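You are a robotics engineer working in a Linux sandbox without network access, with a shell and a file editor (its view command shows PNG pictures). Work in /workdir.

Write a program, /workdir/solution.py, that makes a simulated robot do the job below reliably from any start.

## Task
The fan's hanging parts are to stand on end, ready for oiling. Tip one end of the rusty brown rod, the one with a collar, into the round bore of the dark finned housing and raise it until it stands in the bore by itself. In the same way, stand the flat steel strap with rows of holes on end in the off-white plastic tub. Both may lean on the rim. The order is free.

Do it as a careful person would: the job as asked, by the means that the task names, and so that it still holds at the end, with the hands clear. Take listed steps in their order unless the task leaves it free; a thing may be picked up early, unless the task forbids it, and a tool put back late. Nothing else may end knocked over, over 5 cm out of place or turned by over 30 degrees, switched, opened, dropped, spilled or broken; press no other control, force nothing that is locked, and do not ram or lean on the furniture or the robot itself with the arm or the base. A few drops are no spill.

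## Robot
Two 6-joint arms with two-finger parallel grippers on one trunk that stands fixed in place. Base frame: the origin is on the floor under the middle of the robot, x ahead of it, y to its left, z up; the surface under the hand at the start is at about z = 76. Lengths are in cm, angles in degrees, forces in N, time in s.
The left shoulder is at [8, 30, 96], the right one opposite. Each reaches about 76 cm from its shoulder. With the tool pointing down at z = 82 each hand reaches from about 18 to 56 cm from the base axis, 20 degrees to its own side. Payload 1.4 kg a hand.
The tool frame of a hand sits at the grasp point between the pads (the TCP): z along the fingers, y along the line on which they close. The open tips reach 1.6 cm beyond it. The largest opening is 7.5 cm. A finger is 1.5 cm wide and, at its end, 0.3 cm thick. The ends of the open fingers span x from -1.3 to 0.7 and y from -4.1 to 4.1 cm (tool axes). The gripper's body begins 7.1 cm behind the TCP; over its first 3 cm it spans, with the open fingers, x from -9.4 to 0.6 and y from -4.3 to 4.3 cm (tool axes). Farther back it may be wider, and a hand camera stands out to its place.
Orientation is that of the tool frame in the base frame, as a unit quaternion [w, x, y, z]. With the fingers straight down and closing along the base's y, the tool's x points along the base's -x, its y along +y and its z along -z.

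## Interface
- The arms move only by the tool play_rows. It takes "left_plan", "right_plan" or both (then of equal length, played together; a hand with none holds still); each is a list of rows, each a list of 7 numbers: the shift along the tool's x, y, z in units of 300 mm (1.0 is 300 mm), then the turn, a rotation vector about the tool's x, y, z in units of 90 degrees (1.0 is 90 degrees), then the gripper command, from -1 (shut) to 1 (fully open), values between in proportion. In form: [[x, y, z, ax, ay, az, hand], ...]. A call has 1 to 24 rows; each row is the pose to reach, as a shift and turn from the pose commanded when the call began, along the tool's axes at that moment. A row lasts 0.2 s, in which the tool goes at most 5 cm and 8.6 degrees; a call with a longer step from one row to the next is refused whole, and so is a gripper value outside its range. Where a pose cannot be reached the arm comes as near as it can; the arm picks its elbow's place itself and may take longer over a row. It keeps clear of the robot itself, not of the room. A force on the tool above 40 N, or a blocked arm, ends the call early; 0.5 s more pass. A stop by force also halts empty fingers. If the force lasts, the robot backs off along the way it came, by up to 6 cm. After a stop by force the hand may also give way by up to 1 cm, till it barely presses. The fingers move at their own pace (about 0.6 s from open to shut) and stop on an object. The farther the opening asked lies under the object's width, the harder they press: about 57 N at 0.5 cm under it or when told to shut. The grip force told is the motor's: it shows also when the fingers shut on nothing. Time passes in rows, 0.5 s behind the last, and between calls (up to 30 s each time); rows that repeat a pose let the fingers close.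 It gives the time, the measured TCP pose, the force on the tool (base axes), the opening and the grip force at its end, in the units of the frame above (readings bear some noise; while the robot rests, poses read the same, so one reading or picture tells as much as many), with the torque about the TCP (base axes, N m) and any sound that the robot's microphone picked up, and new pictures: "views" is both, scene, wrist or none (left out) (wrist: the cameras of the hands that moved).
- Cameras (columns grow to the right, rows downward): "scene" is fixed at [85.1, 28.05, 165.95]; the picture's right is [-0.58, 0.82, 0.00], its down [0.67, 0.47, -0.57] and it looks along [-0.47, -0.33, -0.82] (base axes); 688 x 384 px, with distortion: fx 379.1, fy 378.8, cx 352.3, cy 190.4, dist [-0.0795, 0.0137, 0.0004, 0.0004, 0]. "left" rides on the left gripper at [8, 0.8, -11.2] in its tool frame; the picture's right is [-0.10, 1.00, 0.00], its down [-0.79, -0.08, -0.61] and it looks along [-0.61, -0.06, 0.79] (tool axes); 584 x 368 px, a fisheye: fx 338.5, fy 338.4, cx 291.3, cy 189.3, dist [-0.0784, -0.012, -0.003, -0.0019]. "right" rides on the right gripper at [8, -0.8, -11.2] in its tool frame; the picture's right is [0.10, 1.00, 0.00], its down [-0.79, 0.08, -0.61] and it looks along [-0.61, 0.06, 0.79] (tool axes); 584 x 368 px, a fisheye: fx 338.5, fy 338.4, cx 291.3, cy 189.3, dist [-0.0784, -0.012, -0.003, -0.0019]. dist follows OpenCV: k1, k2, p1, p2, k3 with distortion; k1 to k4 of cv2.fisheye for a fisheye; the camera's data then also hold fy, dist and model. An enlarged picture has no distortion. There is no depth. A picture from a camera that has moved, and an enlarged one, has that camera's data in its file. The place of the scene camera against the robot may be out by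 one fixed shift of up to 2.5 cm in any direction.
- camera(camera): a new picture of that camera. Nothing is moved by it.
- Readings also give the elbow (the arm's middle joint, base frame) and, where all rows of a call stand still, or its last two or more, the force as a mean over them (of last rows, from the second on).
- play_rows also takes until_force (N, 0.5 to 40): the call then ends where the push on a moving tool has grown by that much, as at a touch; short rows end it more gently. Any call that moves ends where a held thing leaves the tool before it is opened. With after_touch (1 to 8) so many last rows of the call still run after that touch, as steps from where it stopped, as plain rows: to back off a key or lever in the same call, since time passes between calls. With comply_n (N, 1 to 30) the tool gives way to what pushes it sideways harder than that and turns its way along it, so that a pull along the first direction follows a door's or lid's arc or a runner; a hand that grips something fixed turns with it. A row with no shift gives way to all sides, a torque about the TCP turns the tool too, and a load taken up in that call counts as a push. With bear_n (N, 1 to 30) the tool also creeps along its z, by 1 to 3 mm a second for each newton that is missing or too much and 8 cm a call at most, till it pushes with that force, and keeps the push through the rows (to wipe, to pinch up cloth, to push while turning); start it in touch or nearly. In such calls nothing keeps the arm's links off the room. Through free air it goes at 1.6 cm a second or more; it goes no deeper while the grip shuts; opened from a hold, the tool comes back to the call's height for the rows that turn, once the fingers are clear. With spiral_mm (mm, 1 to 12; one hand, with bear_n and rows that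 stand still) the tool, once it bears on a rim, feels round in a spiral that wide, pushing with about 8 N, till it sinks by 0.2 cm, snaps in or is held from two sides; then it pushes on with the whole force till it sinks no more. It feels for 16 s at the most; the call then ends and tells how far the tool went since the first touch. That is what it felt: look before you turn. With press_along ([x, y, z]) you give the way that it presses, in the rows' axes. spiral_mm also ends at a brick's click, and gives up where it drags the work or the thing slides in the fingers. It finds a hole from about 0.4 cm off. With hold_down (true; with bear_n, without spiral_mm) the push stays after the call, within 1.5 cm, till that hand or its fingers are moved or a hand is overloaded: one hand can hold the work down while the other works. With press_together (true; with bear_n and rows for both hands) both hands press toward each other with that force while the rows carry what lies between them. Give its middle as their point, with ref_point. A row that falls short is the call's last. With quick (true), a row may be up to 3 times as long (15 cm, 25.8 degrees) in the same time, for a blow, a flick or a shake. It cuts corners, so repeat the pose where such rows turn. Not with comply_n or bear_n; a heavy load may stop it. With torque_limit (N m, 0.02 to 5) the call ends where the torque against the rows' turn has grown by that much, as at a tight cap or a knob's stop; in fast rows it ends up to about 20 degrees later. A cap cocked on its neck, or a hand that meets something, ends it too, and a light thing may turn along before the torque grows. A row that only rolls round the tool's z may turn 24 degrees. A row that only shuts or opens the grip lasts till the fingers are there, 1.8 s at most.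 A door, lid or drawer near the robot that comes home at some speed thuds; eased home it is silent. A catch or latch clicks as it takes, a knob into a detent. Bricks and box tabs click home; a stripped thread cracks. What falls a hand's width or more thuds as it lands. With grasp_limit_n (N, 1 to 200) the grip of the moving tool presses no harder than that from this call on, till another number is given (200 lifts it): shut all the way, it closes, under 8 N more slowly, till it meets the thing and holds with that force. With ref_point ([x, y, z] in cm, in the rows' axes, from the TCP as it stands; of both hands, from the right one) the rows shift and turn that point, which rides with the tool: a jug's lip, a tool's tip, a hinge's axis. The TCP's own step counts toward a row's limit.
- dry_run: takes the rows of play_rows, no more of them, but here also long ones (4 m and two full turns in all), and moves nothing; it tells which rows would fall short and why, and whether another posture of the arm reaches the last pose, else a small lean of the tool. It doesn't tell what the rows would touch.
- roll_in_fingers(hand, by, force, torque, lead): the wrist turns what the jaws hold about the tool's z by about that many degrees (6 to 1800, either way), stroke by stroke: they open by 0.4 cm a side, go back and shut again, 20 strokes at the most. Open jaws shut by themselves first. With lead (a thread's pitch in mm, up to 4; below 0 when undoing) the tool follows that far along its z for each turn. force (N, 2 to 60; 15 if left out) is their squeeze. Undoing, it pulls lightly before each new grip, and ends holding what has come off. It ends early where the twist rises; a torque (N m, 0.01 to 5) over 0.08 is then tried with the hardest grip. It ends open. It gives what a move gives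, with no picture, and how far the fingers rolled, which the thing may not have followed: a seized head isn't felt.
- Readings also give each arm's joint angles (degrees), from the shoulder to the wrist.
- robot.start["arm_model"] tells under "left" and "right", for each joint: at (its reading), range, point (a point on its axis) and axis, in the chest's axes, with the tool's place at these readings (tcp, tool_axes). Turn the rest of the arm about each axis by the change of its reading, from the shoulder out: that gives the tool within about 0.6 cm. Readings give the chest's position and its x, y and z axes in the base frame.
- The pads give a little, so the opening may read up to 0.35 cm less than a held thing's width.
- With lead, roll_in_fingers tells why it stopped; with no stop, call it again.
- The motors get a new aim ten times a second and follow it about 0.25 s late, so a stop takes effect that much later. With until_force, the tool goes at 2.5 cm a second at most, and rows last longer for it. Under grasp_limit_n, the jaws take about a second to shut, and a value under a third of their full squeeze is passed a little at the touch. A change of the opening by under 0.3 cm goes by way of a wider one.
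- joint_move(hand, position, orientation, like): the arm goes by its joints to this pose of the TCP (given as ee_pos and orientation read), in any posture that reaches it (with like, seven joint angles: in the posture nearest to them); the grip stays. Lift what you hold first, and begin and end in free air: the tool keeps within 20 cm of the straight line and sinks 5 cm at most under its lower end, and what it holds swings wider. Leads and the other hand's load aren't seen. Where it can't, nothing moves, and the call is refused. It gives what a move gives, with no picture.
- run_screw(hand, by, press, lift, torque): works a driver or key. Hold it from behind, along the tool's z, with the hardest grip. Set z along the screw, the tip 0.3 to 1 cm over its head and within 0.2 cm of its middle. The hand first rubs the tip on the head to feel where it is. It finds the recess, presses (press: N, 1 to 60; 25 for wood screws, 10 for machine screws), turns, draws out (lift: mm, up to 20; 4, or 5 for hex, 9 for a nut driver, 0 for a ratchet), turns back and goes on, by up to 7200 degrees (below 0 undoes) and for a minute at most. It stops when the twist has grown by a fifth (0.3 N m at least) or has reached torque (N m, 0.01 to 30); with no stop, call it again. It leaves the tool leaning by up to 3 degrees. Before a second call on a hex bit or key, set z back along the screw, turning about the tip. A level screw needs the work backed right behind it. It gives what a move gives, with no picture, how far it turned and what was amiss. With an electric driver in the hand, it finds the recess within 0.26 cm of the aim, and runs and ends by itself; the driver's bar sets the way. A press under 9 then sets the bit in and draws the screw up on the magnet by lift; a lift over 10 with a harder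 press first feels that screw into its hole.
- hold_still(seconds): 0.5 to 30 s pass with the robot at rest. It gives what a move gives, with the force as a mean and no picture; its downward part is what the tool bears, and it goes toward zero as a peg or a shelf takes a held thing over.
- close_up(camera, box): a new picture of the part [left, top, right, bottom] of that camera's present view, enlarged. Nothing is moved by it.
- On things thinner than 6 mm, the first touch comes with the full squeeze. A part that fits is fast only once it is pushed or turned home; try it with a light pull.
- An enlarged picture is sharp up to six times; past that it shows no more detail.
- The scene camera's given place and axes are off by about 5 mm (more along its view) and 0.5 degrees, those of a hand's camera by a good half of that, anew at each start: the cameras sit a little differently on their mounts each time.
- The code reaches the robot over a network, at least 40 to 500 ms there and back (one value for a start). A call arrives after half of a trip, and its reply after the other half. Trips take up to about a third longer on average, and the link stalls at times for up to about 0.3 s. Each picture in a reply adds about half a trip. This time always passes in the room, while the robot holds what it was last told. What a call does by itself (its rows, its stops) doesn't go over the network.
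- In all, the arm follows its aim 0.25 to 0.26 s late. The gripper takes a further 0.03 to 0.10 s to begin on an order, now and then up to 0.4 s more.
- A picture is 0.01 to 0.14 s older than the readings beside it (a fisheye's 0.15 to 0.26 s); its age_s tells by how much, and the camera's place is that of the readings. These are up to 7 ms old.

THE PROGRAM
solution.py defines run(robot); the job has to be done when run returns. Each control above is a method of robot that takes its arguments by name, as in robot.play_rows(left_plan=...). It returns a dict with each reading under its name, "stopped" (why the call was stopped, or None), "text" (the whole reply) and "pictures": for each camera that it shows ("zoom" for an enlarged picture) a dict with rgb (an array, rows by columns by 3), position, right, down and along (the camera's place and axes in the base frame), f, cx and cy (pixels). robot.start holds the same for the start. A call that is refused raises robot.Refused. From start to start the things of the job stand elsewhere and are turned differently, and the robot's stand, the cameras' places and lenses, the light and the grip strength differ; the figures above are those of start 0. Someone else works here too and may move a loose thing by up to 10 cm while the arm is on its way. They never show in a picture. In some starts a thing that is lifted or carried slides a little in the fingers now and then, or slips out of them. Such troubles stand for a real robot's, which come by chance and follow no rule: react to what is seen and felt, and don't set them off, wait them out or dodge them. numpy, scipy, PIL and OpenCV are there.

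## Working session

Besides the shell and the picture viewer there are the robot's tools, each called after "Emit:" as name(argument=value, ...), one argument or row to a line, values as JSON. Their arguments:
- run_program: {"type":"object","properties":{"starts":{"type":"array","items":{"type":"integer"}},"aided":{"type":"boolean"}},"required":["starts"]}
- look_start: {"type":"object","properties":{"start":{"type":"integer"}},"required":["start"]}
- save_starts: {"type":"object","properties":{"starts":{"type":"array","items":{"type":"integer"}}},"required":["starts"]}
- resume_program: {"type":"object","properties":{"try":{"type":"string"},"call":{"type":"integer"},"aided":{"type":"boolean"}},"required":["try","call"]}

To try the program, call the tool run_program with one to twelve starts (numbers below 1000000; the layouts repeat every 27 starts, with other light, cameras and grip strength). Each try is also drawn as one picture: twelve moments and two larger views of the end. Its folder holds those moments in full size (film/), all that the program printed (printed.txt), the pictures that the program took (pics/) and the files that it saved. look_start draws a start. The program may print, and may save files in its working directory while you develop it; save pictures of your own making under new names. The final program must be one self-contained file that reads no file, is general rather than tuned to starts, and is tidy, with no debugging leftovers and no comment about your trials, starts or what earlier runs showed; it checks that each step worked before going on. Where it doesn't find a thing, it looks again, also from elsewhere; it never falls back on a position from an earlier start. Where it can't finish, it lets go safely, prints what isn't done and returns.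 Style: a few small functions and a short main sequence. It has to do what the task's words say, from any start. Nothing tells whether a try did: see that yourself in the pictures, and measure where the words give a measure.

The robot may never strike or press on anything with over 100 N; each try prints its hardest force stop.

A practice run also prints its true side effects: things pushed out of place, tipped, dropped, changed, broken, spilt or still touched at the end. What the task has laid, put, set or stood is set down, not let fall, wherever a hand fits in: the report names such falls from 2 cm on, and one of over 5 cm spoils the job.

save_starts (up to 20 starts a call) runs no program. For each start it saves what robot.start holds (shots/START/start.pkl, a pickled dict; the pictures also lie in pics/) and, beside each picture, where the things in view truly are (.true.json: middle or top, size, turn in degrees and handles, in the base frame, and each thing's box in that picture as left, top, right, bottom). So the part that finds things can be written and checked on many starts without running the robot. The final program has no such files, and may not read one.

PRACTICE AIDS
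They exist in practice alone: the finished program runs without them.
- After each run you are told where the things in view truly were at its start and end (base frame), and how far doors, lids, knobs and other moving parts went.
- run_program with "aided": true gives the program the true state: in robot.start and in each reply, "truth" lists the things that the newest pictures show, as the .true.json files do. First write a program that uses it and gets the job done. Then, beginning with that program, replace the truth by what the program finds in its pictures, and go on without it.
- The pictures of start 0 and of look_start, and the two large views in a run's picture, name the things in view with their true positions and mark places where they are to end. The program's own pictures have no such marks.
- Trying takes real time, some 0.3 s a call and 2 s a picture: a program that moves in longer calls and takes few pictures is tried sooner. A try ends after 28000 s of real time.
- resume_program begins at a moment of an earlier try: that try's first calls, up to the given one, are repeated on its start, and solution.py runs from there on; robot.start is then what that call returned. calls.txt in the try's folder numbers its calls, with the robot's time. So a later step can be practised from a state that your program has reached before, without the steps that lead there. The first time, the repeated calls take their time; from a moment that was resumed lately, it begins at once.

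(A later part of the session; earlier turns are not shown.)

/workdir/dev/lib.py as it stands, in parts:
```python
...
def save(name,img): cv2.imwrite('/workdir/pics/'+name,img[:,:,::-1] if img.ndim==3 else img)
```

Emit:
run_program(
  starts=[231,232,233,234,235,236,237,238,239,240,241,242],
)

```text
start 231: the program ran to its end; ended at 332 s after 173 calls; force stops 0; side effects: none; picture: runs/063_start231/film.png
truly, at the start (base frame, cm): short rusty down-rod middle [40.9, 7.6, 77.5], turned -50.0 degrees; bore of the finned housing top [53.4, 55.5, 75.9], turned 135.0 degrees; slotted strap middle [19.9, 41.6, 76.2], turned 88.0 degrees; plastic tub middle [57.5, 12.0, 80.3], turned 110.0 degrees; parts tray middle [42.4, 28.3, 77.2], turned 135.0 degrees; slot insulating paper middle [57.4, 41.6, 76.0]; leather wallet middle [66.5, 36.4, 77.4], turned 121.0 degrees; finned motor housing middle [54.9, 57.0, 82.7], turned 135.0 degrees; thin screwdriver middle [35.0, 59.9, 76.6], turned -98.0 degrees; hexagonal pot middle [30.3, 67.7, 78.0], turned 141.0 degrees; oil can middle [81.0, -16.6, 85.3], turned 155.0 degrees; burnt fan stator middle [83.4, 31.1, 83.7], turned 155.0 degrees; burnt fan bottom cover middle [83.4, 31.1, 77.8], turned 155.0 degrees
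truly, at the end (base frame, cm): short rusty down-rod middle [53.3, 59.6, 91.1], turned 95.0 degrees; slotted strap middle [61.6, 15.1, 83.3], turned 131.0 degrees; plastic tub middle [58.4, 12.6, 80.3], turned 115.0 degrees; grey fan top cover middle [6.1, 65.8, 83.3], turned 175.0 degrees; grey fan stator middle [6.1, 65.8, 85.3], turned 175.0 degrees; grey fan bottom cover middle [6.1, 65.8, 79.4], turned 175.0 degrees; combination pliers middle [16.8, 68.2, 76.7], turned -99.0 degrees; combination pliers handle middle [18.5, 69.1, 76.7], turned to 0.0 degrees (shut 0.0, open 32.0); notebook middle [5.7, 70.6, 76.8], turned 95.0 degrees; hexagonal pot middle [30.3, 67.7, 78.0], turned 141.0 degrees; short screwdriver middle [22.8, 72.5, 77.0], turned -83.0 degrees; thin screwdriver middle [35.0, 60.3, 76.6], turned -98.0 degrees; pin punch middle [14.8, 78.5, 76.4], turned -92.0 degrees; steel scale pan middle [1.0, 85.3, 81.6], turned 135.0 degrees; old capacitor middle [9.7, 86.2, 77.0], turned 107.0 degrees; wire scale middle [-5.7, 82.6, 77.7], turned 115.0 degrees
truly, parts that move: combination pliers handle turns from 0 (shut) to 32 (open) degrees: 0 at the start, 0 to 0 on the way, 0 at the end
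Done: the strap in the tub.
Done: the rod in the housing.

start 232: the program ran to its end; ended at 282 s after 175 calls; force stops 0; side effects: none; picture: runs/063_start232/film.png
truly, at the start (base frame, cm): short rusty down-rod middle [28.0, 16.2, 77.4], turned -82.0 degrees; bore of the finned housing top [64.0, 59.0, 75.9], turned 135.0 degrees; slotted strap middle [25.9, 51.1, 76.2], turned 105.0 degrees; plastic tub middle [69.1, 21.3, 80.3], turned 137.0 degrees; parts tray middle [53.0, 31.8, 77.2], turned 135.0 degrees; slot insulating paper middle [68.0, 45.1, 76.0]; thin screwdriver middle [45.6, 63.4, 76.6], turned -98.0 degrees; finned motor housing middle [65.5, 60.6, 82.7], turned 135.0 degrees; leather wallet middle [77.1, 40.0, 77.4], turned 121.0 degrees; hexagonal pot middle [40.9, 71.3, 78.0], turned 141.0 degrees
truly, at the end (base frame, cm): short rusty down-rod middle [60.5, 56.7, 91.1], turned -147.0 degrees; slotted strap middle [72.9, 23.8, 83.3], turned 122.0 degrees; plastic tub middle [69.4, 21.6, 80.3], turned 136.0 degrees; grey fan top cover middle [16.7, 69.3, 83.3], turned 175.0 degrees; grey fan stator middle [16.7, 69.3, 85.3], turned 175.0 degrees; grey fan bottom cover middle [16.7, 69.3, 79.4], turned 175.0 degrees; combination pliers middle [27.4, 71.7, 76.7], turned -99.0 degrees; combination pliers handle middle [29.1, 72.6, 76.7], turned to 0.0 degrees (shut 0.0, open 32.0); short screwdriver middle [33.4, 76.1, 77.0], turned -83.0 degrees
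truly, parts that move: combination pliers handle turns from 0 (shut) to 32 (open) degrees: 0 at the start, 0 to 0 on the way, 0 at the end; tare key slides from 0 (shut) to 2 (open) mm: -0 at the start, -0 to -0 on the way, -0 at the end
Done: the strap in the tub.
Done: the rod in the housing.

start 233: the program ran to its end; ended at 520 s after 284 calls; force stops 0; side effects: none; picture: runs/063_start233/film.png
truly, at the start (base frame, cm): short rusty down-rod middle [25.3, -3.9, 77.5], turned -125.0 degrees; bore of the finned housing top [77.0, 11.5, 75.9], turned 90.0 degrees; slotted strap middle [44.1, 20.5, 76.2], turned -79.0 degrees; plastic tub middle [52.1, -21.5, 80.3], turned -74.0 degrees; grey fan top cover middle [50.8, 52.2, 83.3], turned 130.0 degrees; grey fan stator middle [50.8, 52.2, 85.3], turned 130.0 degrees; grey fan bottom cover middle [50.8, 52.2, 79.4], turned 130.0 degrees; rewound fan stator middle [60.0, -45.0, 83.7], turned 160.0 degrees; rewound fan bottom cover middle [60.0, -45.0, 77.8], turned 160.0 degrees; oil can middle [45.5, -59.0, 85.3], turned 110.0 degrees; combination pliers handle middle [62.0, 45.7, 76.7], turned to 0.0 degrees (shut 0.0, open 32.0); combination pliers middle [60.1, 46.4, 76.7], turned -144.0 degrees; notebook middle [54.0, 55.9, 76.8], turned 50.0 degrees; thin screwdriver middle [67.1, 27.6, 76.6], turned -143.0 degrees; hexagonal pot middle [69.3, 36.5, 78.0], turned 96.0 degrees; parts tray middle [50.0, 0.0, 77.2], turned 90.0 degrees
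truly, at the end (base frame, cm): short rusty down-rod middle [73.1, 10.9, 89.9], turned -178.0 degrees; slotted strap middle [55.6, -23.7, 83.3], turned -120.0 degrees; plastic tub middle [52.2, -21.6, 80.3], turned -73.0 degrees; oil can middle [45.5, -59.0, 85.3], turned 110.0 degrees
truly, parts that move: combination pliers handle turns from 0 (shut) to 32 (open) degrees: 0 at the start, 0 to 0 on the way, 0 at the end; tare key slides from 0 (shut) to 2 (open) mm: -0 at the start, -0 to -0 on the way, -0 at the end
stopped in row 8 (left hand): the held thing left the tool; the commanded pose is now the measured one
stopped in row 11 (left hand): the held thing left the tool; the commanded pose is now the measured one
Done: the strap in the tub.
Done: the rod in the housing.

start 234: the program ran to its end; ended at 457 s after 257 calls; force stops 0; side effects: none; picture: runs/063_start234/film.png
truly, at the start (base frame, cm): short rusty down-rod middle [17.4, 14.3, 77.4], turned -90.0 degrees; bore of the finned housing top [53.4, 55.5, 75.9], turned 135.0 degrees; slotted strap middle [17.9, 49.0, 76.2], turned -121.0 degrees; plastic tub middle [52.7, 6.0, 80.3], turned 158.0 degrees; parts tray middle [42.4, 28.3, 77.2], turned 135.0 degrees; slot insulating paper middle [57.4, 41.6, 76.0]; leather wallet middle [66.5, 36.4, 77.4], turned 121.0 degrees; finned motor housing middle [54.9, 57.0, 82.7], turned 135.0 degrees; thin screwdriver middle [35.0, 59.9, 76.6], turned -98.0 degrees; hexagonal pot middle [30.3, 67.7, 78.0], turned 141.0 degrees; oil can middle [81.0, -16.6, 85.3], turned 155.0 degrees; burnt fan stator middle [83.4, 31.1, 83.7], turned 155.0 degrees
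truly, at the end (base frame, cm): short rusty down-rod middle [54.4, 51.4, 91.0], turned -102.0 degrees; bore of the finned housing top [53.4, 55.5, 75.9], turned 135.0 degrees; slotted strap middle [57.1, 3.9, 83.4], turned -118.0 degrees; plastic tub middle [53.4, 5.7, 80.3], turned 158.0 degrees; grey fan top cover middle [6.1, 65.8, 83.3], turned 175.0 degrees; grey fan stator middle [6.1, 65.8, 85.3], turned 175.0 degrees; grey fan bottom cover middle [6.1, 65.8, 79.4], turned 175.0 degrees; notebook middle [5.7, 70.6, 76.8], turned 95.0 degrees; combination pliers middle [16.8, 68.2, 76.7], turned -99.0 degrees; combination pliers handle middle [18.5, 69.1, 76.7], turned to 0.0 degrees (shut 0.0, open 32.0); hexagonal pot middle [30.3, 67.7, 78.0], turned 141.0 degrees; short screwdriver middle [22.8, 72.5, 77.0], turned -83.0 degrees; pin punch middle [14.8, 78.5, 76.4], turned -92.0 degrees; thin screwdriver middle [35.0, 59.9, 76.6], turned -98.0 degrees; steel scale pan middle [1.0, 85.3, 81.6], turned 135.0 degrees; wire scale middle [-5.7, 82.6, 77.7], turned 115.0 degrees
truly, parts that move: combination pliers handle turns from 0 (shut) to 32 (open) degrees: 0 at the start, 0 to 0 on the way, 0 at the end
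stopped in row 2 (left hand): the held thing left the tool; the commanded pose is now the measured one
Done: the strap in the tub.
Done: the rod in the housing.

start 235: the program ran to its end; ended at 408 s after 237 calls; force stops 0; side effects: none; picture: runs/063_start235/film.png
truly, at the start (base frame, cm): short rusty down-rod middle [36.0, 6.1, 77.5], turned 149.0 degrees; bore of the finned housing top [78.1, 37.8, 75.9], turned 135.0 degrees; slotted strap middle [62.2, 31.9, 76.2], turned 132.0 degrees; plastic tub middle [77.5, -8.9, 80.3], turned 153.0 degrees; grey fan top cover middle [30.8, 48.1, 83.3], turned 175.0 degrees; grey fan stator middle [30.8, 48.1, 85.3], turned 175.0 degrees; grey fan bottom cover middle [30.8, 48.1, 79.4], turned 175.0 degrees; combination pliers handle middle [43.3, 51.4, 76.7], turned to 0.0 degrees (shut 0.0, open 32.0); combination pliers middle [41.5, 50.5, 76.7], turned -99.0 degrees; notebook middle [30.5, 53.0, 76.8], turned 95.0 degrees; hexagonal pot middle [55.0, 50.1, 78.0], turned 141.0 degrees; thin screwdriver middle [59.7, 42.2, 76.6], turned -98.0 degrees; short screwdriver middle [47.6, 54.9, 77.0], turned -83.0 degrees; pin punch middle [39.6, 60.8, 76.4], turned -92.0 degrees; parts tray middle [67.2, 10.6, 77.2], turned 135.0 degrees; old capacitor middle [34.5, 68.5, 77.0], turned 107.0 degrees
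truly, at the end (base frame, cm): short rusty down-rod middle [74.3, 36.5, 91.2], turned -168.0 degrees; bore of the finned housing top [78.1, 37.8, 75.9], turned 135.0 degrees; slotted strap middle [76.7, -8.8, 81.6], turned -74.0 degrees; plastic tub middle [77.9, -8.5, 80.3], turned 153.0 degrees; tare key middle [10.3, 60.9, 78.1], slid to -0.0 (shut 0.0, open 0.2); grey fan top cover middle [30.8, 48.1, 83.3], turned 175.0 degrees; wire scale middle [19.0, 65.0, 77.7], turned 115.0 degrees; grey fan stator middle [30.8, 48.1, 85.3], turned 175.0 degrees; steel scale pan middle [25.7, 67.6, 81.6], turned 135.0 degrees; grey fan bottom cover middle [30.8, 48.1, 79.4], turned 175.0 degrees; fan canopy middle [14.3, 75.5, 78.5], turned 135.0 degrees; notebook middle [30.5, 53.0, 76.8], turned 95.0 degrees; bunch of burnt copper wire middle [29.2, 79.2, 87.9], turned -135.0 degrees; bunch of burnt copper wire middle [26.5, 81.8, 87.9], turned 135.0 degrees; winder crank middle [29.2, 82.1, 86.7], turned to 0.0 degrees (shut 0.0, open 360.0); bunch of burnt copper wire middle [31.9, 81.8, 87.9], turned -45.0 degrees
truly, parts that move: combination pliers handle turns from 0 (shut) to 32 (open) degrees: 0 at the start, 0 to 0 on the way, 0 at the end; tare key slides from 0 (shut) to 2 (open) mm: -0 at the start, -0 to -0 on the way, -0 at the end; turn counter turns from 0 (shut) to 360 (open) degrees: 0 at the start, 0 to 0 on the way, 0 at the end; winder crank turns from 0 (shut) to 360 (open) degrees: 0 at the start, 0 to 0 on the way, 0 at the end
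Done: the strap in the tub.
Done: the rod in the housing.

start 236: the program ran to its end; ended at 462 s after 244 calls; force stops 0; side effects: none; picture: runs/063_start236/film.png
truly, at the start (base frame, cm): short rusty down-rod middle [16.7, -18.8, 77.4], turned 152.0 degrees; bore of the finned housing top [62.6, -46.3, 75.9], turned 45.0 degrees; slotted strap middle [57.1, -11.9, 76.2], turned -108.0 degrees; plastic tub middle [26.6, -55.4, 80.3], turned -146.0 degrees; parts tray middle [35.4, -35.4, 77.2], turned 45.0 degrees; slot insulating paper middle [48.6, -50.3, 76.0]; finned motor housing middle [64.1, -47.9, 82.7], turned 45.0 degrees; leather wallet middle [43.5, -59.4, 77.4], turned 31.0 degrees; thin screwdriver middle [67.0, -27.9, 76.6], turned 172.0 degrees; hexagonal pot middle [74.8, -23.2, 78.0], turned 51.0 degrees; combination pliers handle middle [76.2, -11.5, 76.7], turned to 0.0 degrees (shut 0.0, open 32.0); combination pliers middle [75.3, -9.7, 76.7], turned 171.0 degrees; grey fan top cover middle [72.8, 1.0, 83.3], turned 85.0 degrees; grey fan stator middle [72.8, 1.0, 85.3], turned 85.0 degrees
truly, at the end (base frame, cm): short rusty down-rod middle [58.8, -45.3, 89.9], turned 167.0 degrees; bore of the finned housing top [62.6, -46.3, 75.9], turned 45.0 degrees; slotted strap middle [27.8, -55.7, 81.6], turned -102.0 degrees; plastic tub middle [26.5, -55.4, 80.3], turned -144.0 degrees; rewound fan stator middle [10.6, -74.2, 83.7], turned 115.0 degrees; rewound fan bottom cover middle [10.6, -74.2, 77.8], turned 115.0 degrees; oil can middle [-9.6, -73.9, 85.3], turned 65.0 degrees; parts tray middle [35.4, -35.4, 77.2], turned 45.0 degrees; leather wallet middle [43.5, -59.4, 77.4], turned 31.0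 degrees; burnt fan stator middle [38.2, -76.4, 83.7], turned 65.0 degrees
truly, parts that move: combination pliers handle turns from 0 (shut) to 32 (open) degrees: 0 at the start, 0 to 0 on the way, 0 at the end
stopped in row 8 (right hand): the held thing left the tool; the commanded pose is now the measured one
Done: the strap in the tub.
Done: the rod in the housing.

start 237: the program ran to its end; ended at 311 s after 149 calls; force stops 0; side effects: none; picture: runs/063_start237/film.png
truly, at the start (base frame, cm): short rusty down-rod middle [21.5, 41.2, 77.5], turned 97.0 degrees; bore of the finned housing top [77.0, 16.5, 75.9], turned 90.0 degrees; slotted strap middle [44.6, 22.4, 76.2], turned 82.0 degrees; plastic tub middle [47.3, -14.5, 80.3], turned -96.0 degrees; oil can middle [45.5, -54.0, 85.3], turned 110.0 degrees; rewound fan stator middle [60.0, -40.0, 83.7], turned 160.0 degrees; rewound fan bottom cover middle [60.0, -40.0, 77.8], turned 160.0 degrees; parts tray middle [50.0, 5.0, 77.2], turned 90.0 degrees; grey fan top cover middle [50.8, 57.2, 83.3], turned 130.0 degrees; grey fan stator middle [50.8, 57.2, 85.3], turned 130.0 degrees; grey fan bottom cover middle [50.8, 57.2, 79.4], turned 130.0 degrees; thin screwdriver middle [67.1, 32.6, 76.6], turned -143.0 degrees; combination pliers handle middle [62.0, 50.7, 76.7], turned to 0.0 degrees (shut 0.0, open 32.0); combination pliers middle [60.1, 51.4, 76.7], turned -144.0 degrees; hexagonal pot middle [69.3, 41.5, 78.0], turned 96.0 degrees; notebook middle [54.0, 60.9, 76.8], turned 50.0 degrees
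truly, at the end (base frame, cm): short rusty down-rod middle [73.1, 18.1, 91.0], turned 168.0 degrees; slotted strap middle [51.0, -16.9, 83.3], turned 55.0 degrees; plastic tub middle [47.7, -14.6, 80.3], turned -97.0 degrees; oil can middle [45.5, -54.0, 85.3], turned 110.0 degrees
truly, parts that move: combination pliers handle turns from 0 (shut) to 32 (open) degrees: 0 at the start, 0 to 0 on the way, 0 at the end; tare key slides from 0 (shut) to 2 (open) mm: -0 at the start, -0 to -0 on the way, -0 at the end
Done: the strap in the tub.
Done: the rod in the housing.

start 238: the program ran to its end; ended at 512 s after 256 calls; force stops 0; side effects: none; picture: runs/063_start238/film.png
truly, at the start (base frame, cm): short rusty down-rod middle [28.7, 6.2, 77.5], turned -59.0 degrees; bore of the finned housing top [49.9, 59.0, 75.9], turned 135.0 degrees; slotted strap middle [25.2, 41.4, 76.2], turned 139.0 degrees; plastic tub middle [49.6, 12.7, 80.3], turned 123.0 degrees; parts tray middle [38.9, 31.8, 77.2], turned 135.0 degrees; slot insulating paper middle [53.9, 45.1, 76.0]; leather wallet middle [63.0, 40.0, 77.4], turned 121.0 degrees; finned motor housing middle [51.4, 60.6, 82.7], turned 135.0 degrees; thin screwdriver middle [31.5, 63.4, 76.6], turned -98.0 degrees; oil can middle [77.5, -13.1, 85.3], turned 155.0 degrees; burnt fan stator middle [79.9, 34.6, 83.7], turned 155.0 degrees; burnt fan bottom cover middle [79.9, 34.6, 77.8], turned 155.0 degrees; hexagonal pot middle [26.7, 71.3, 78.0], turned 141.0 degrees
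truly, at the end (base frame, cm): short rusty down-rod middle [45.9, 58.6, 89.9], turned -175.0 degrees; slotted strap middle [54.6, 12.6, 83.2], turned 85.0 degrees; plastic tub middle [50.6, 12.9, 80.3], turned 119.0 degrees; grey fan top cover middle [2.5, 69.3, 83.3], turned 175.0 degrees; grey fan stator middle [2.5, 69.3, 85.3], turned 175.0 degrees; grey fan bottom cover middle [2.5, 69.3, 79.4], turned 175.0 degrees; combination pliers middle [13.2, 71.7, 76.7], turned -99.0 degrees; combination pliers handle middle [15.0, 72.6, 76.7], turned to 0.0 degrees (shut 0.0, open 32.0); notebook middle [2.2, 74.2, 76.8], turned 95.0 degrees; hexagonal pot middle [26.7, 71.3, 78.0], turned 141.0 degrees; thin screwdriver middle [31.5, 63.4, 76.6], turned -98.0 degrees; short screwdriver middle [19.3, 76.1, 77.0], turned -83.0 degrees; pin punch middle [11.3, 82.0, 76.4], turned -92.0 degrees; steel scale pan middle [-2.5, 88.8, 81.6], turned 135.0 degrees
truly, parts that move: combination pliers handle turns from 0 (shut) to 32 (open) degrees: 0 at the start, 0 to 0 on the way, 0 at the end
stopped in row 6 (left hand): the held thing left the tool; the commanded pose is now the measured one
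Done: the strap in the tub.
Done: the rod in the housing.

start 239: the program ran to its end; ended at 449 s after 251 calls; force stops 0; side effects: none; picture: runs/063_start239/film.png
truly, at the start (base frame, cm): short rusty down-rod middle [22.0, 11.8, 77.5], turned -92.0 degrees; slotted strap middle [16.8, 50.9, 76.2], turned 153.0 degrees; plastic tub middle [55.6, 8.6, 80.3], turned 11.0 degrees; parts tray middle [42.4, 28.3, 77.2], turned 135.0 degrees; slot insulating paper middle [57.4, 41.6, 76.0]; leather wallet middle [66.5, 36.4, 77.4], turned 121.0 degrees; finned motor housing middle [54.9, 57.0, 82.7], turned 135.0 degrees; thin screwdriver middle [35.0, 59.9, 76.6], turned -98.0 degrees; hexagonal pot middle [30.3, 67.7, 78.0], turned 141.0 degrees; oil can middle [81.0, -16.6, 85.3], turned 155.0 degrees; burnt fan stator middle [83.4, 31.1, 83.7], turned 155.0 degrees; burnt fan bottom cover middle [83.4, 31.1, 77.8], turned 155.0 degrees
truly, at the end (base frame, cm): short rusty down-rod middle [50.6, 58.7, 90.8], turned 149.0 degrees; slotted strap middle [60.3, 8.0, 83.4], turned 78.0 degrees; plastic tub middle [56.3, 8.7, 80.3], turned 9.0 degrees; grey fan top cover middle [6.1, 65.8, 83.3], turned 175.0 degrees; grey fan stator middle [6.1, 65.8, 85.3], turned 175.0 degrees; grey fan bottom cover middle [6.1, 65.8, 79.4], turned 175.0 degrees; notebook middle [5.7, 70.6, 76.8], turned 95.0 degrees; combination pliers middle [16.8, 68.2, 76.7], turned -99.0 degrees; combination pliers handle middle [18.5, 69.1, 76.7], turned to 0.0 degrees (shut 0.0, open 32.0); hexagonal pot middle [30.3, 67.7, 78.0], turned 141.0 degrees; short screwdriver middle [22.8, 72.5, 77.0], turned -83.0 degrees; pin punch middle [14.8, 78.5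, 76.4], turned -92.0 degrees; thin screwdriver middle [35.0, 59.9, 76.6], turned -98.0 degrees; steel scale pan middle [1.0, 85.3, 81.6], turned 135.0 degrees; wire scale middle [-5.7, 82.6, 77.7], turned 115.0 degrees; old capacitor middle [9.7, 86.2, 77.0], turned 107.0 degrees
truly, parts that move: combination pliers handle turns from 0 (shut) to 32 (open) degrees: 0 at the start, 0 to 0 on the way, 0 at the end; tare key slides from 0 (shut) to 2 (open) mm: -0 at the start, -0 to -0 on the way, -0 at the end
stopped in row 1 (left hand): the held thing left the tool; the commanded pose is now the measured one
Done: the strap in the tub.
Done: the rod in the housing.

start 240: the program ran to its end; ended at 441 s after 252 calls; force stops 0; side effects: none; picture: runs/063_start240/film.png
truly, at the start (base frame, cm): short rusty down-rod middle [45.1, -6.9, 77.5], turned -101.0 degrees; bore of the finned housing top [78.1, 30.8, 75.9], turned 135.0 degrees; slotted strap middle [55.4, 12.7, 76.2], turned 136.0 degrees; plastic tub middle [80.5, -14.1, 80.3], turned -25.0 degrees; grey fan top cover middle [30.8, 41.0, 83.3], turned 175.0 degrees; grey fan stator middle [30.8, 41.0, 85.3], turned 175.0 degrees; grey fan bottom cover middle [30.8, 41.0, 79.4], turned 175.0 degrees; combination pliers middle [41.5, 43.4, 76.7], turned -99.0 degrees; combination pliers handle middle [43.3, 44.3, 76.7], turned to 0.0 degrees (shut 0.0, open 32.0); notebook middle [30.5, 45.9, 76.8], turned 95.0 degrees; hexagonal pot middle [55.0, 43.0, 78.0], turned 141.0 degrees; short screwdriver middle [47.6, 47.8, 77.0], turned -83.0 degrees; thin screwdriver middle [59.7, 35.1, 76.6], turned -98.0 degrees; pin punch middle [39.6, 53.7, 76.4], turned -92.0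 degrees; old capacitor middle [34.5, 61.4, 77.0], turned 107.0 degrees; steel scale pan middle [25.7, 60.5, 81.6], turned 135.0 degrees
truly, at the end (base frame, cm): short rusty down-rod middle [74.0, 31.4, 91.2], turned 172.0 degrees; bore of the finned housing top [78.0, 30.8, 75.9], turned 135.0 degrees; slotted strap middle [76.3, -15.3, 83.3], turned -78.0 degrees; plastic tub middle [80.2, -14.4, 80.3], turned -26.0 degrees; tare key middle [10.3, 53.8, 78.1], slid to -0.0 (shut 0.0, open 0.2); wire scale middle [19.0, 57.9, 77.7], turned 115.0 degrees; steel scale pan middle [25.7, 60.5, 81.6], turned 135.0 degrees; fan canopy middle [14.3, 68.4, 78.5], turned 135.0 degrees; grey fan top cover middle [30.8, 41.0, 83.3], turned 175.0 degrees; bunch of burnt copper wire middle [29.2, 72.1, 87.9], turned -135.0 degrees; grey fan stator middle [30.8, 41.0, 85.3], turned 175.0 degrees; bunch of burnt copper wire middle [26.5, 74.7, 87.9], turned 135.0 degrees; grey fan bottom cover middle [30.8, 41.0, 79.4], turned 175.0 degrees; notebook middle [30.5, 45.9, 76.8], turned 95.0 degrees; winder crank middle [29.2, 75.0, 86.7], turned to 0.0 degrees (shut 0.0, open 360.0); bunch of burnt copper wire middle [31.9, 74.7, 87.9], turned -45.0 degrees
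truly, parts that move: combination pliers handle turns from 0 (shut) to 32 (open) degrees: 0 at the start, 0 to 0 on the way, 0 at the end; tare key slides from 0 (shut) to 2 (open) mm: -0 at the start, -0 to -0 on the way, -0 at the end; turn counter turns from 0 (shut) to 360 (open) degrees: 0 at the start, 0 to 0 on the way, 0 at the end; winder crank turns from 0 (shut) to 360 (open) degrees: 0 at the start, 0 to 0 on the way, 0 at the end
Done: the strap in the tub.
Done: the rod in the housing.

start 241: the program ran to its end; ended at 426 s after 198 calls; force stops 0; side effects: none; picture: runs/063_start241/film.png
truly, at the start (base frame, cm): short rusty down-rod middle [31.4, -9.6, 77.5], turned -83.0 degrees; bore of the finned housing top [77.0, 11.5, 75.9], turned 90.0 degrees; slotted strap middle [49.4, 27.8, 76.2], turned 36.0 degrees; plastic tub middle [44.8, -22.4, 80.3], turned 153.0 degrees; grey fan top cover middle [50.8, 52.2, 83.3], turned 130.0 degrees; grey fan stator middle [50.8, 52.2, 85.3], turned 130.0 degrees; grey fan bottom cover middle [50.8, 52.2, 79.4], turned 130.0 degrees; rewound fan stator middle [60.0, -45.0, 83.7], turned 160.0 degrees; rewound fan bottom cover middle [60.0, -45.0, 77.8], turned 160.0 degrees; oil can middle [45.5, -59.0, 85.3], turned 110.0 degrees; combination pliers handle middle [62.0, 45.7, 76.7], turned to 0.0 degrees (shut 0.0, open 32.0); combination pliers middle [60.1, 46.4, 76.7], turned -144.0 degrees; notebook middle [54.0, 55.9, 76.8], turned 50.0 degrees; thin screwdriver middle [67.1, 27.6, 76.6], turned -143.0 degrees; hexagonal pot middle [69.3, 36.5, 78.0], turned 96.0 degrees; parts tray middle [50.0, 0.0, 77.2], turned 90.0 degrees
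truly, at the end (base frame, cm): short rusty down-rod middle [75.3, 15.3, 91.2], turned 113.0 degrees; slotted strap middle [47.5, -25.7, 83.3], turned 31.0 degrees; plastic tub middle [45.1, -22.6, 80.3], turned 151.0 degrees; oil can middle [45.5, -59.0, 85.3], turned 110.0 degrees
truly, parts that move: combination pliers handle turns from 0 (shut) to 32 (open) degrees: 0 at the start, 0 to 0 on the way, 0 at the end
Done: the strap in the tub.
Done: the rod in the housing.

start 242: the program ran to its end; ended at 462 s after 228 calls; force stops 0; side effects: none; picture: runs/063_start242/film.png
truly, at the start (base frame, cm): short rusty down-rod middle [25.4, -13.3, 77.5], turned 53.0 degrees; slotted strap middle [41.6, -16.3, 76.2], turned 131.0 degrees; plastic tub middle [15.3, -62.4, 80.3], turned 57.0 degrees; parts tray middle [28.3, -42.4, 77.2], turned 45.0 degrees; thin screwdriver middle [59.9, -35.0, 76.6], turned 172.0 degrees; finned motor housing middle [57.0, -54.9, 82.7], turned 45.0 degrees; hexagonal pot middle [67.7, -30.3, 78.0], turned 51.0 degrees; slot insulating paper middle [41.6, -57.4, 76.0]; combination pliers handle middle [69.1, -18.5, 76.7], turned to 0.0 degrees (shut 0.0, open 32.0); combination pliers middle [68.2, -16.8, 76.7], turned 171.0 degrees; grey fan top cover middle [65.8, -6.1, 83.3], turned 85.0 degrees; grey fan stator middle [65.8, -6.1, 85.3], turned 85.0 degrees; grey fan bottom cover middle [65.8, -6.1, 79.4], turned 85.0 degrees; short screwdriver middle [72.5, -22.8, 77.0], turned -173.0 degrees; leather wallet middle [36.4, -66.5, 77.4], turned 31.0 degrees; notebook middle [70.6, -5.7, 76.8], turned 5.0 degrees
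truly, at the end (base frame, cm): short rusty down-rod middle [51.3, -52.9, 91.2], turned -175.0 degrees; slotted strap middle [19.9, -64.8, 83.4], turned 57.0 degrees; plastic tub middle [16.5, -62.6, 80.3], turned 54.0 degrees; parts tray middle [28.3, -42.4, 77.2], turned 45.0 degrees; rewound fan stator middle [3.5, -81.3, 83.7], turned 115.0 degrees; rewound fan bottom cover middle [3.5, -81.3, 77.8], turned 115.0 degrees; leather wallet middle [36.4, -66.5, 77.4], turned 31.0 degrees; oil can middle [-16.6, -81.0, 85.3], turned 65.0 degrees; slot insulating paper middle [41.6, -57.4, 76.0]; burnt fan stator middle [31.1, -83.4, 83.7], turned 65.0 degrees
truly, parts that move: combination pliers handle turns from 0 (shut) to 32 (open) degrees: 0 at the start, 0 to 0 on the way, 0 at the end; tare key slides from 0 (shut) to 2 (open) mm: -0 at the start, -0 to -0 on the way, -0 at the end
stopped in row 1 (right hand): the held thing left the tool; the commanded pose is now the measured one
Done: the strap in the tub.
Done: the rod in the housing.
```

```bash
cd /workdir
python3 - <<'E'
import glob
from PIL import Image, ImageDraw
runs=sorted(glob.glob('runs/062_start*')+glob.glob('runs/063_start*'))
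W,H=480,268
for k in range(2):
    sheet=Image.new('RGB',(W*3,H*4))
    for i,r in enumerate(runs[k*12:k*12+12]):
        im=Image.open(sorted(glob.glob(r+'/film/*.png'))[-1]).convert('RGB').resize((W,H),Image.LANCZOS)
        ImageDraw.Draw(im).text((4,4),r[-3:],fill=(255,255,0))
        sheet.paste(im,(i%3*W,i//3*H))
    sheet.save(f'dev/ends_{k}.png')
E
cmp solution.py runs/063_start242/solution.py && echo same; grep -nE "open\(|pickle|truth|imwrite|TODO|start [0-9]" solution.py
```

```text
same
```

View /workdir/runs/063_start231/film.png

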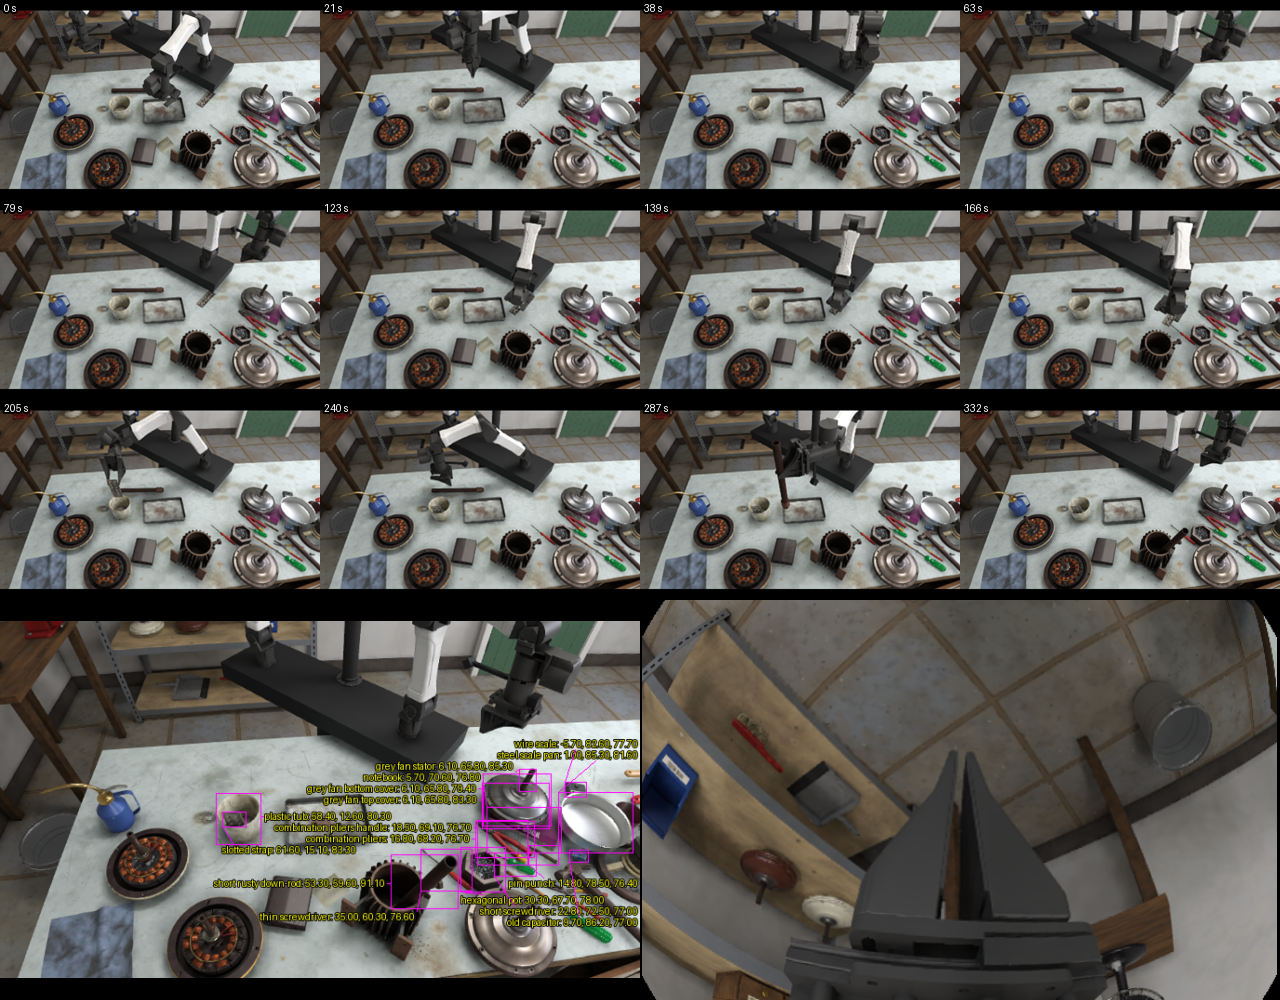

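View /workdir/dev/ends_0.png

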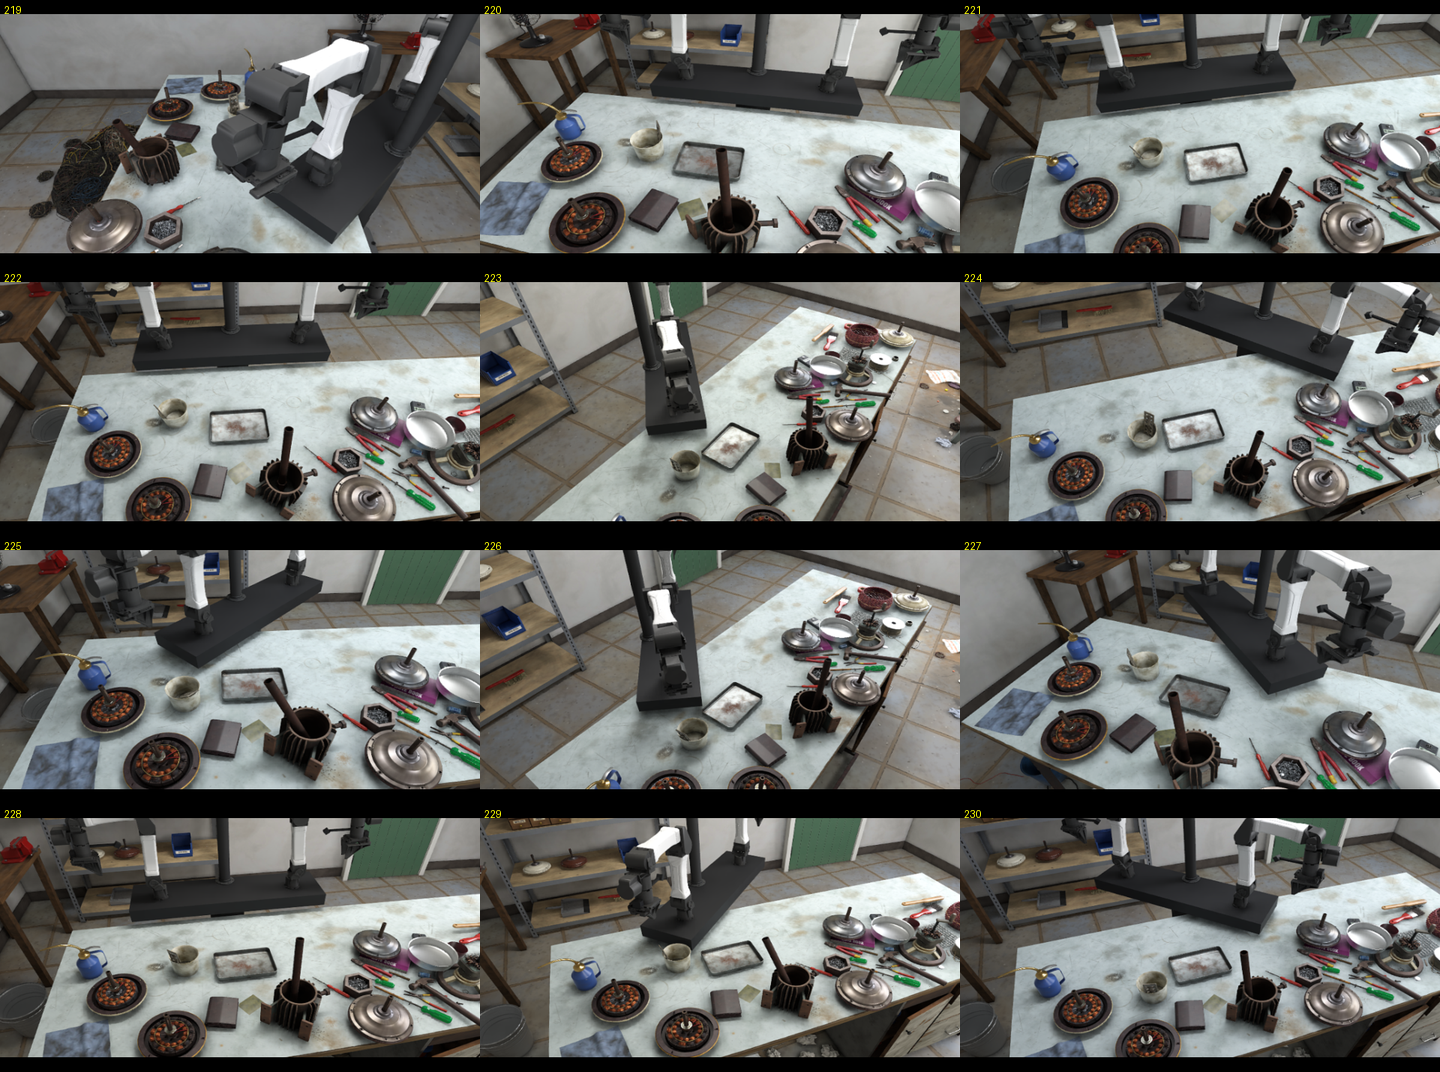

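View /workdir/dev/ends_1.png

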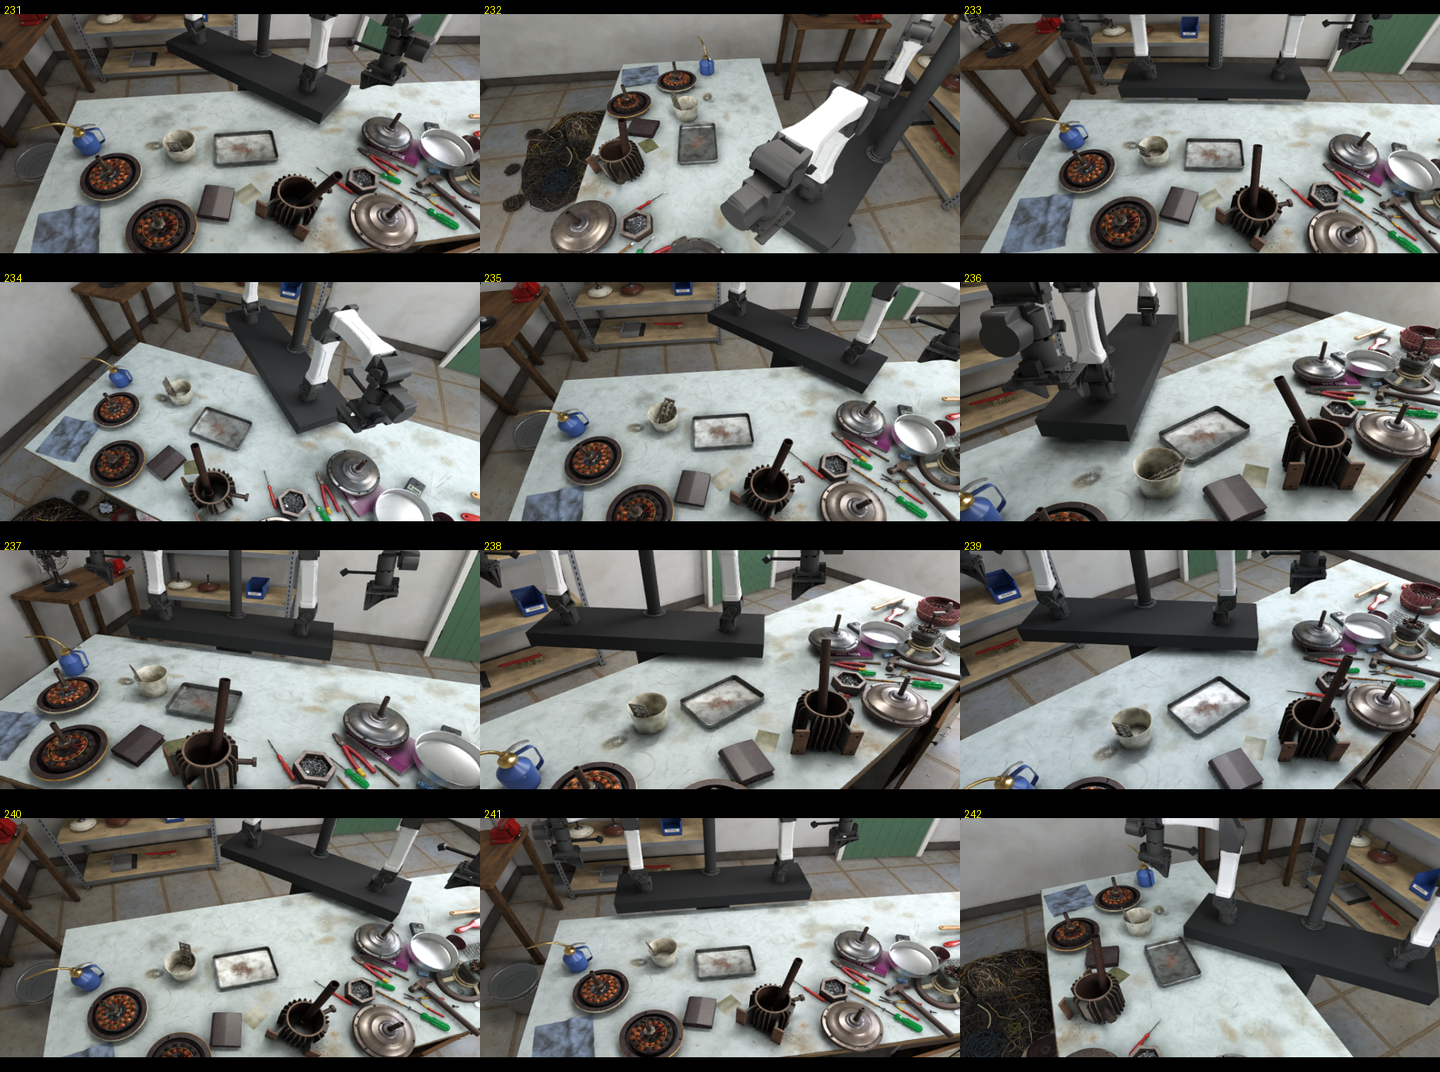

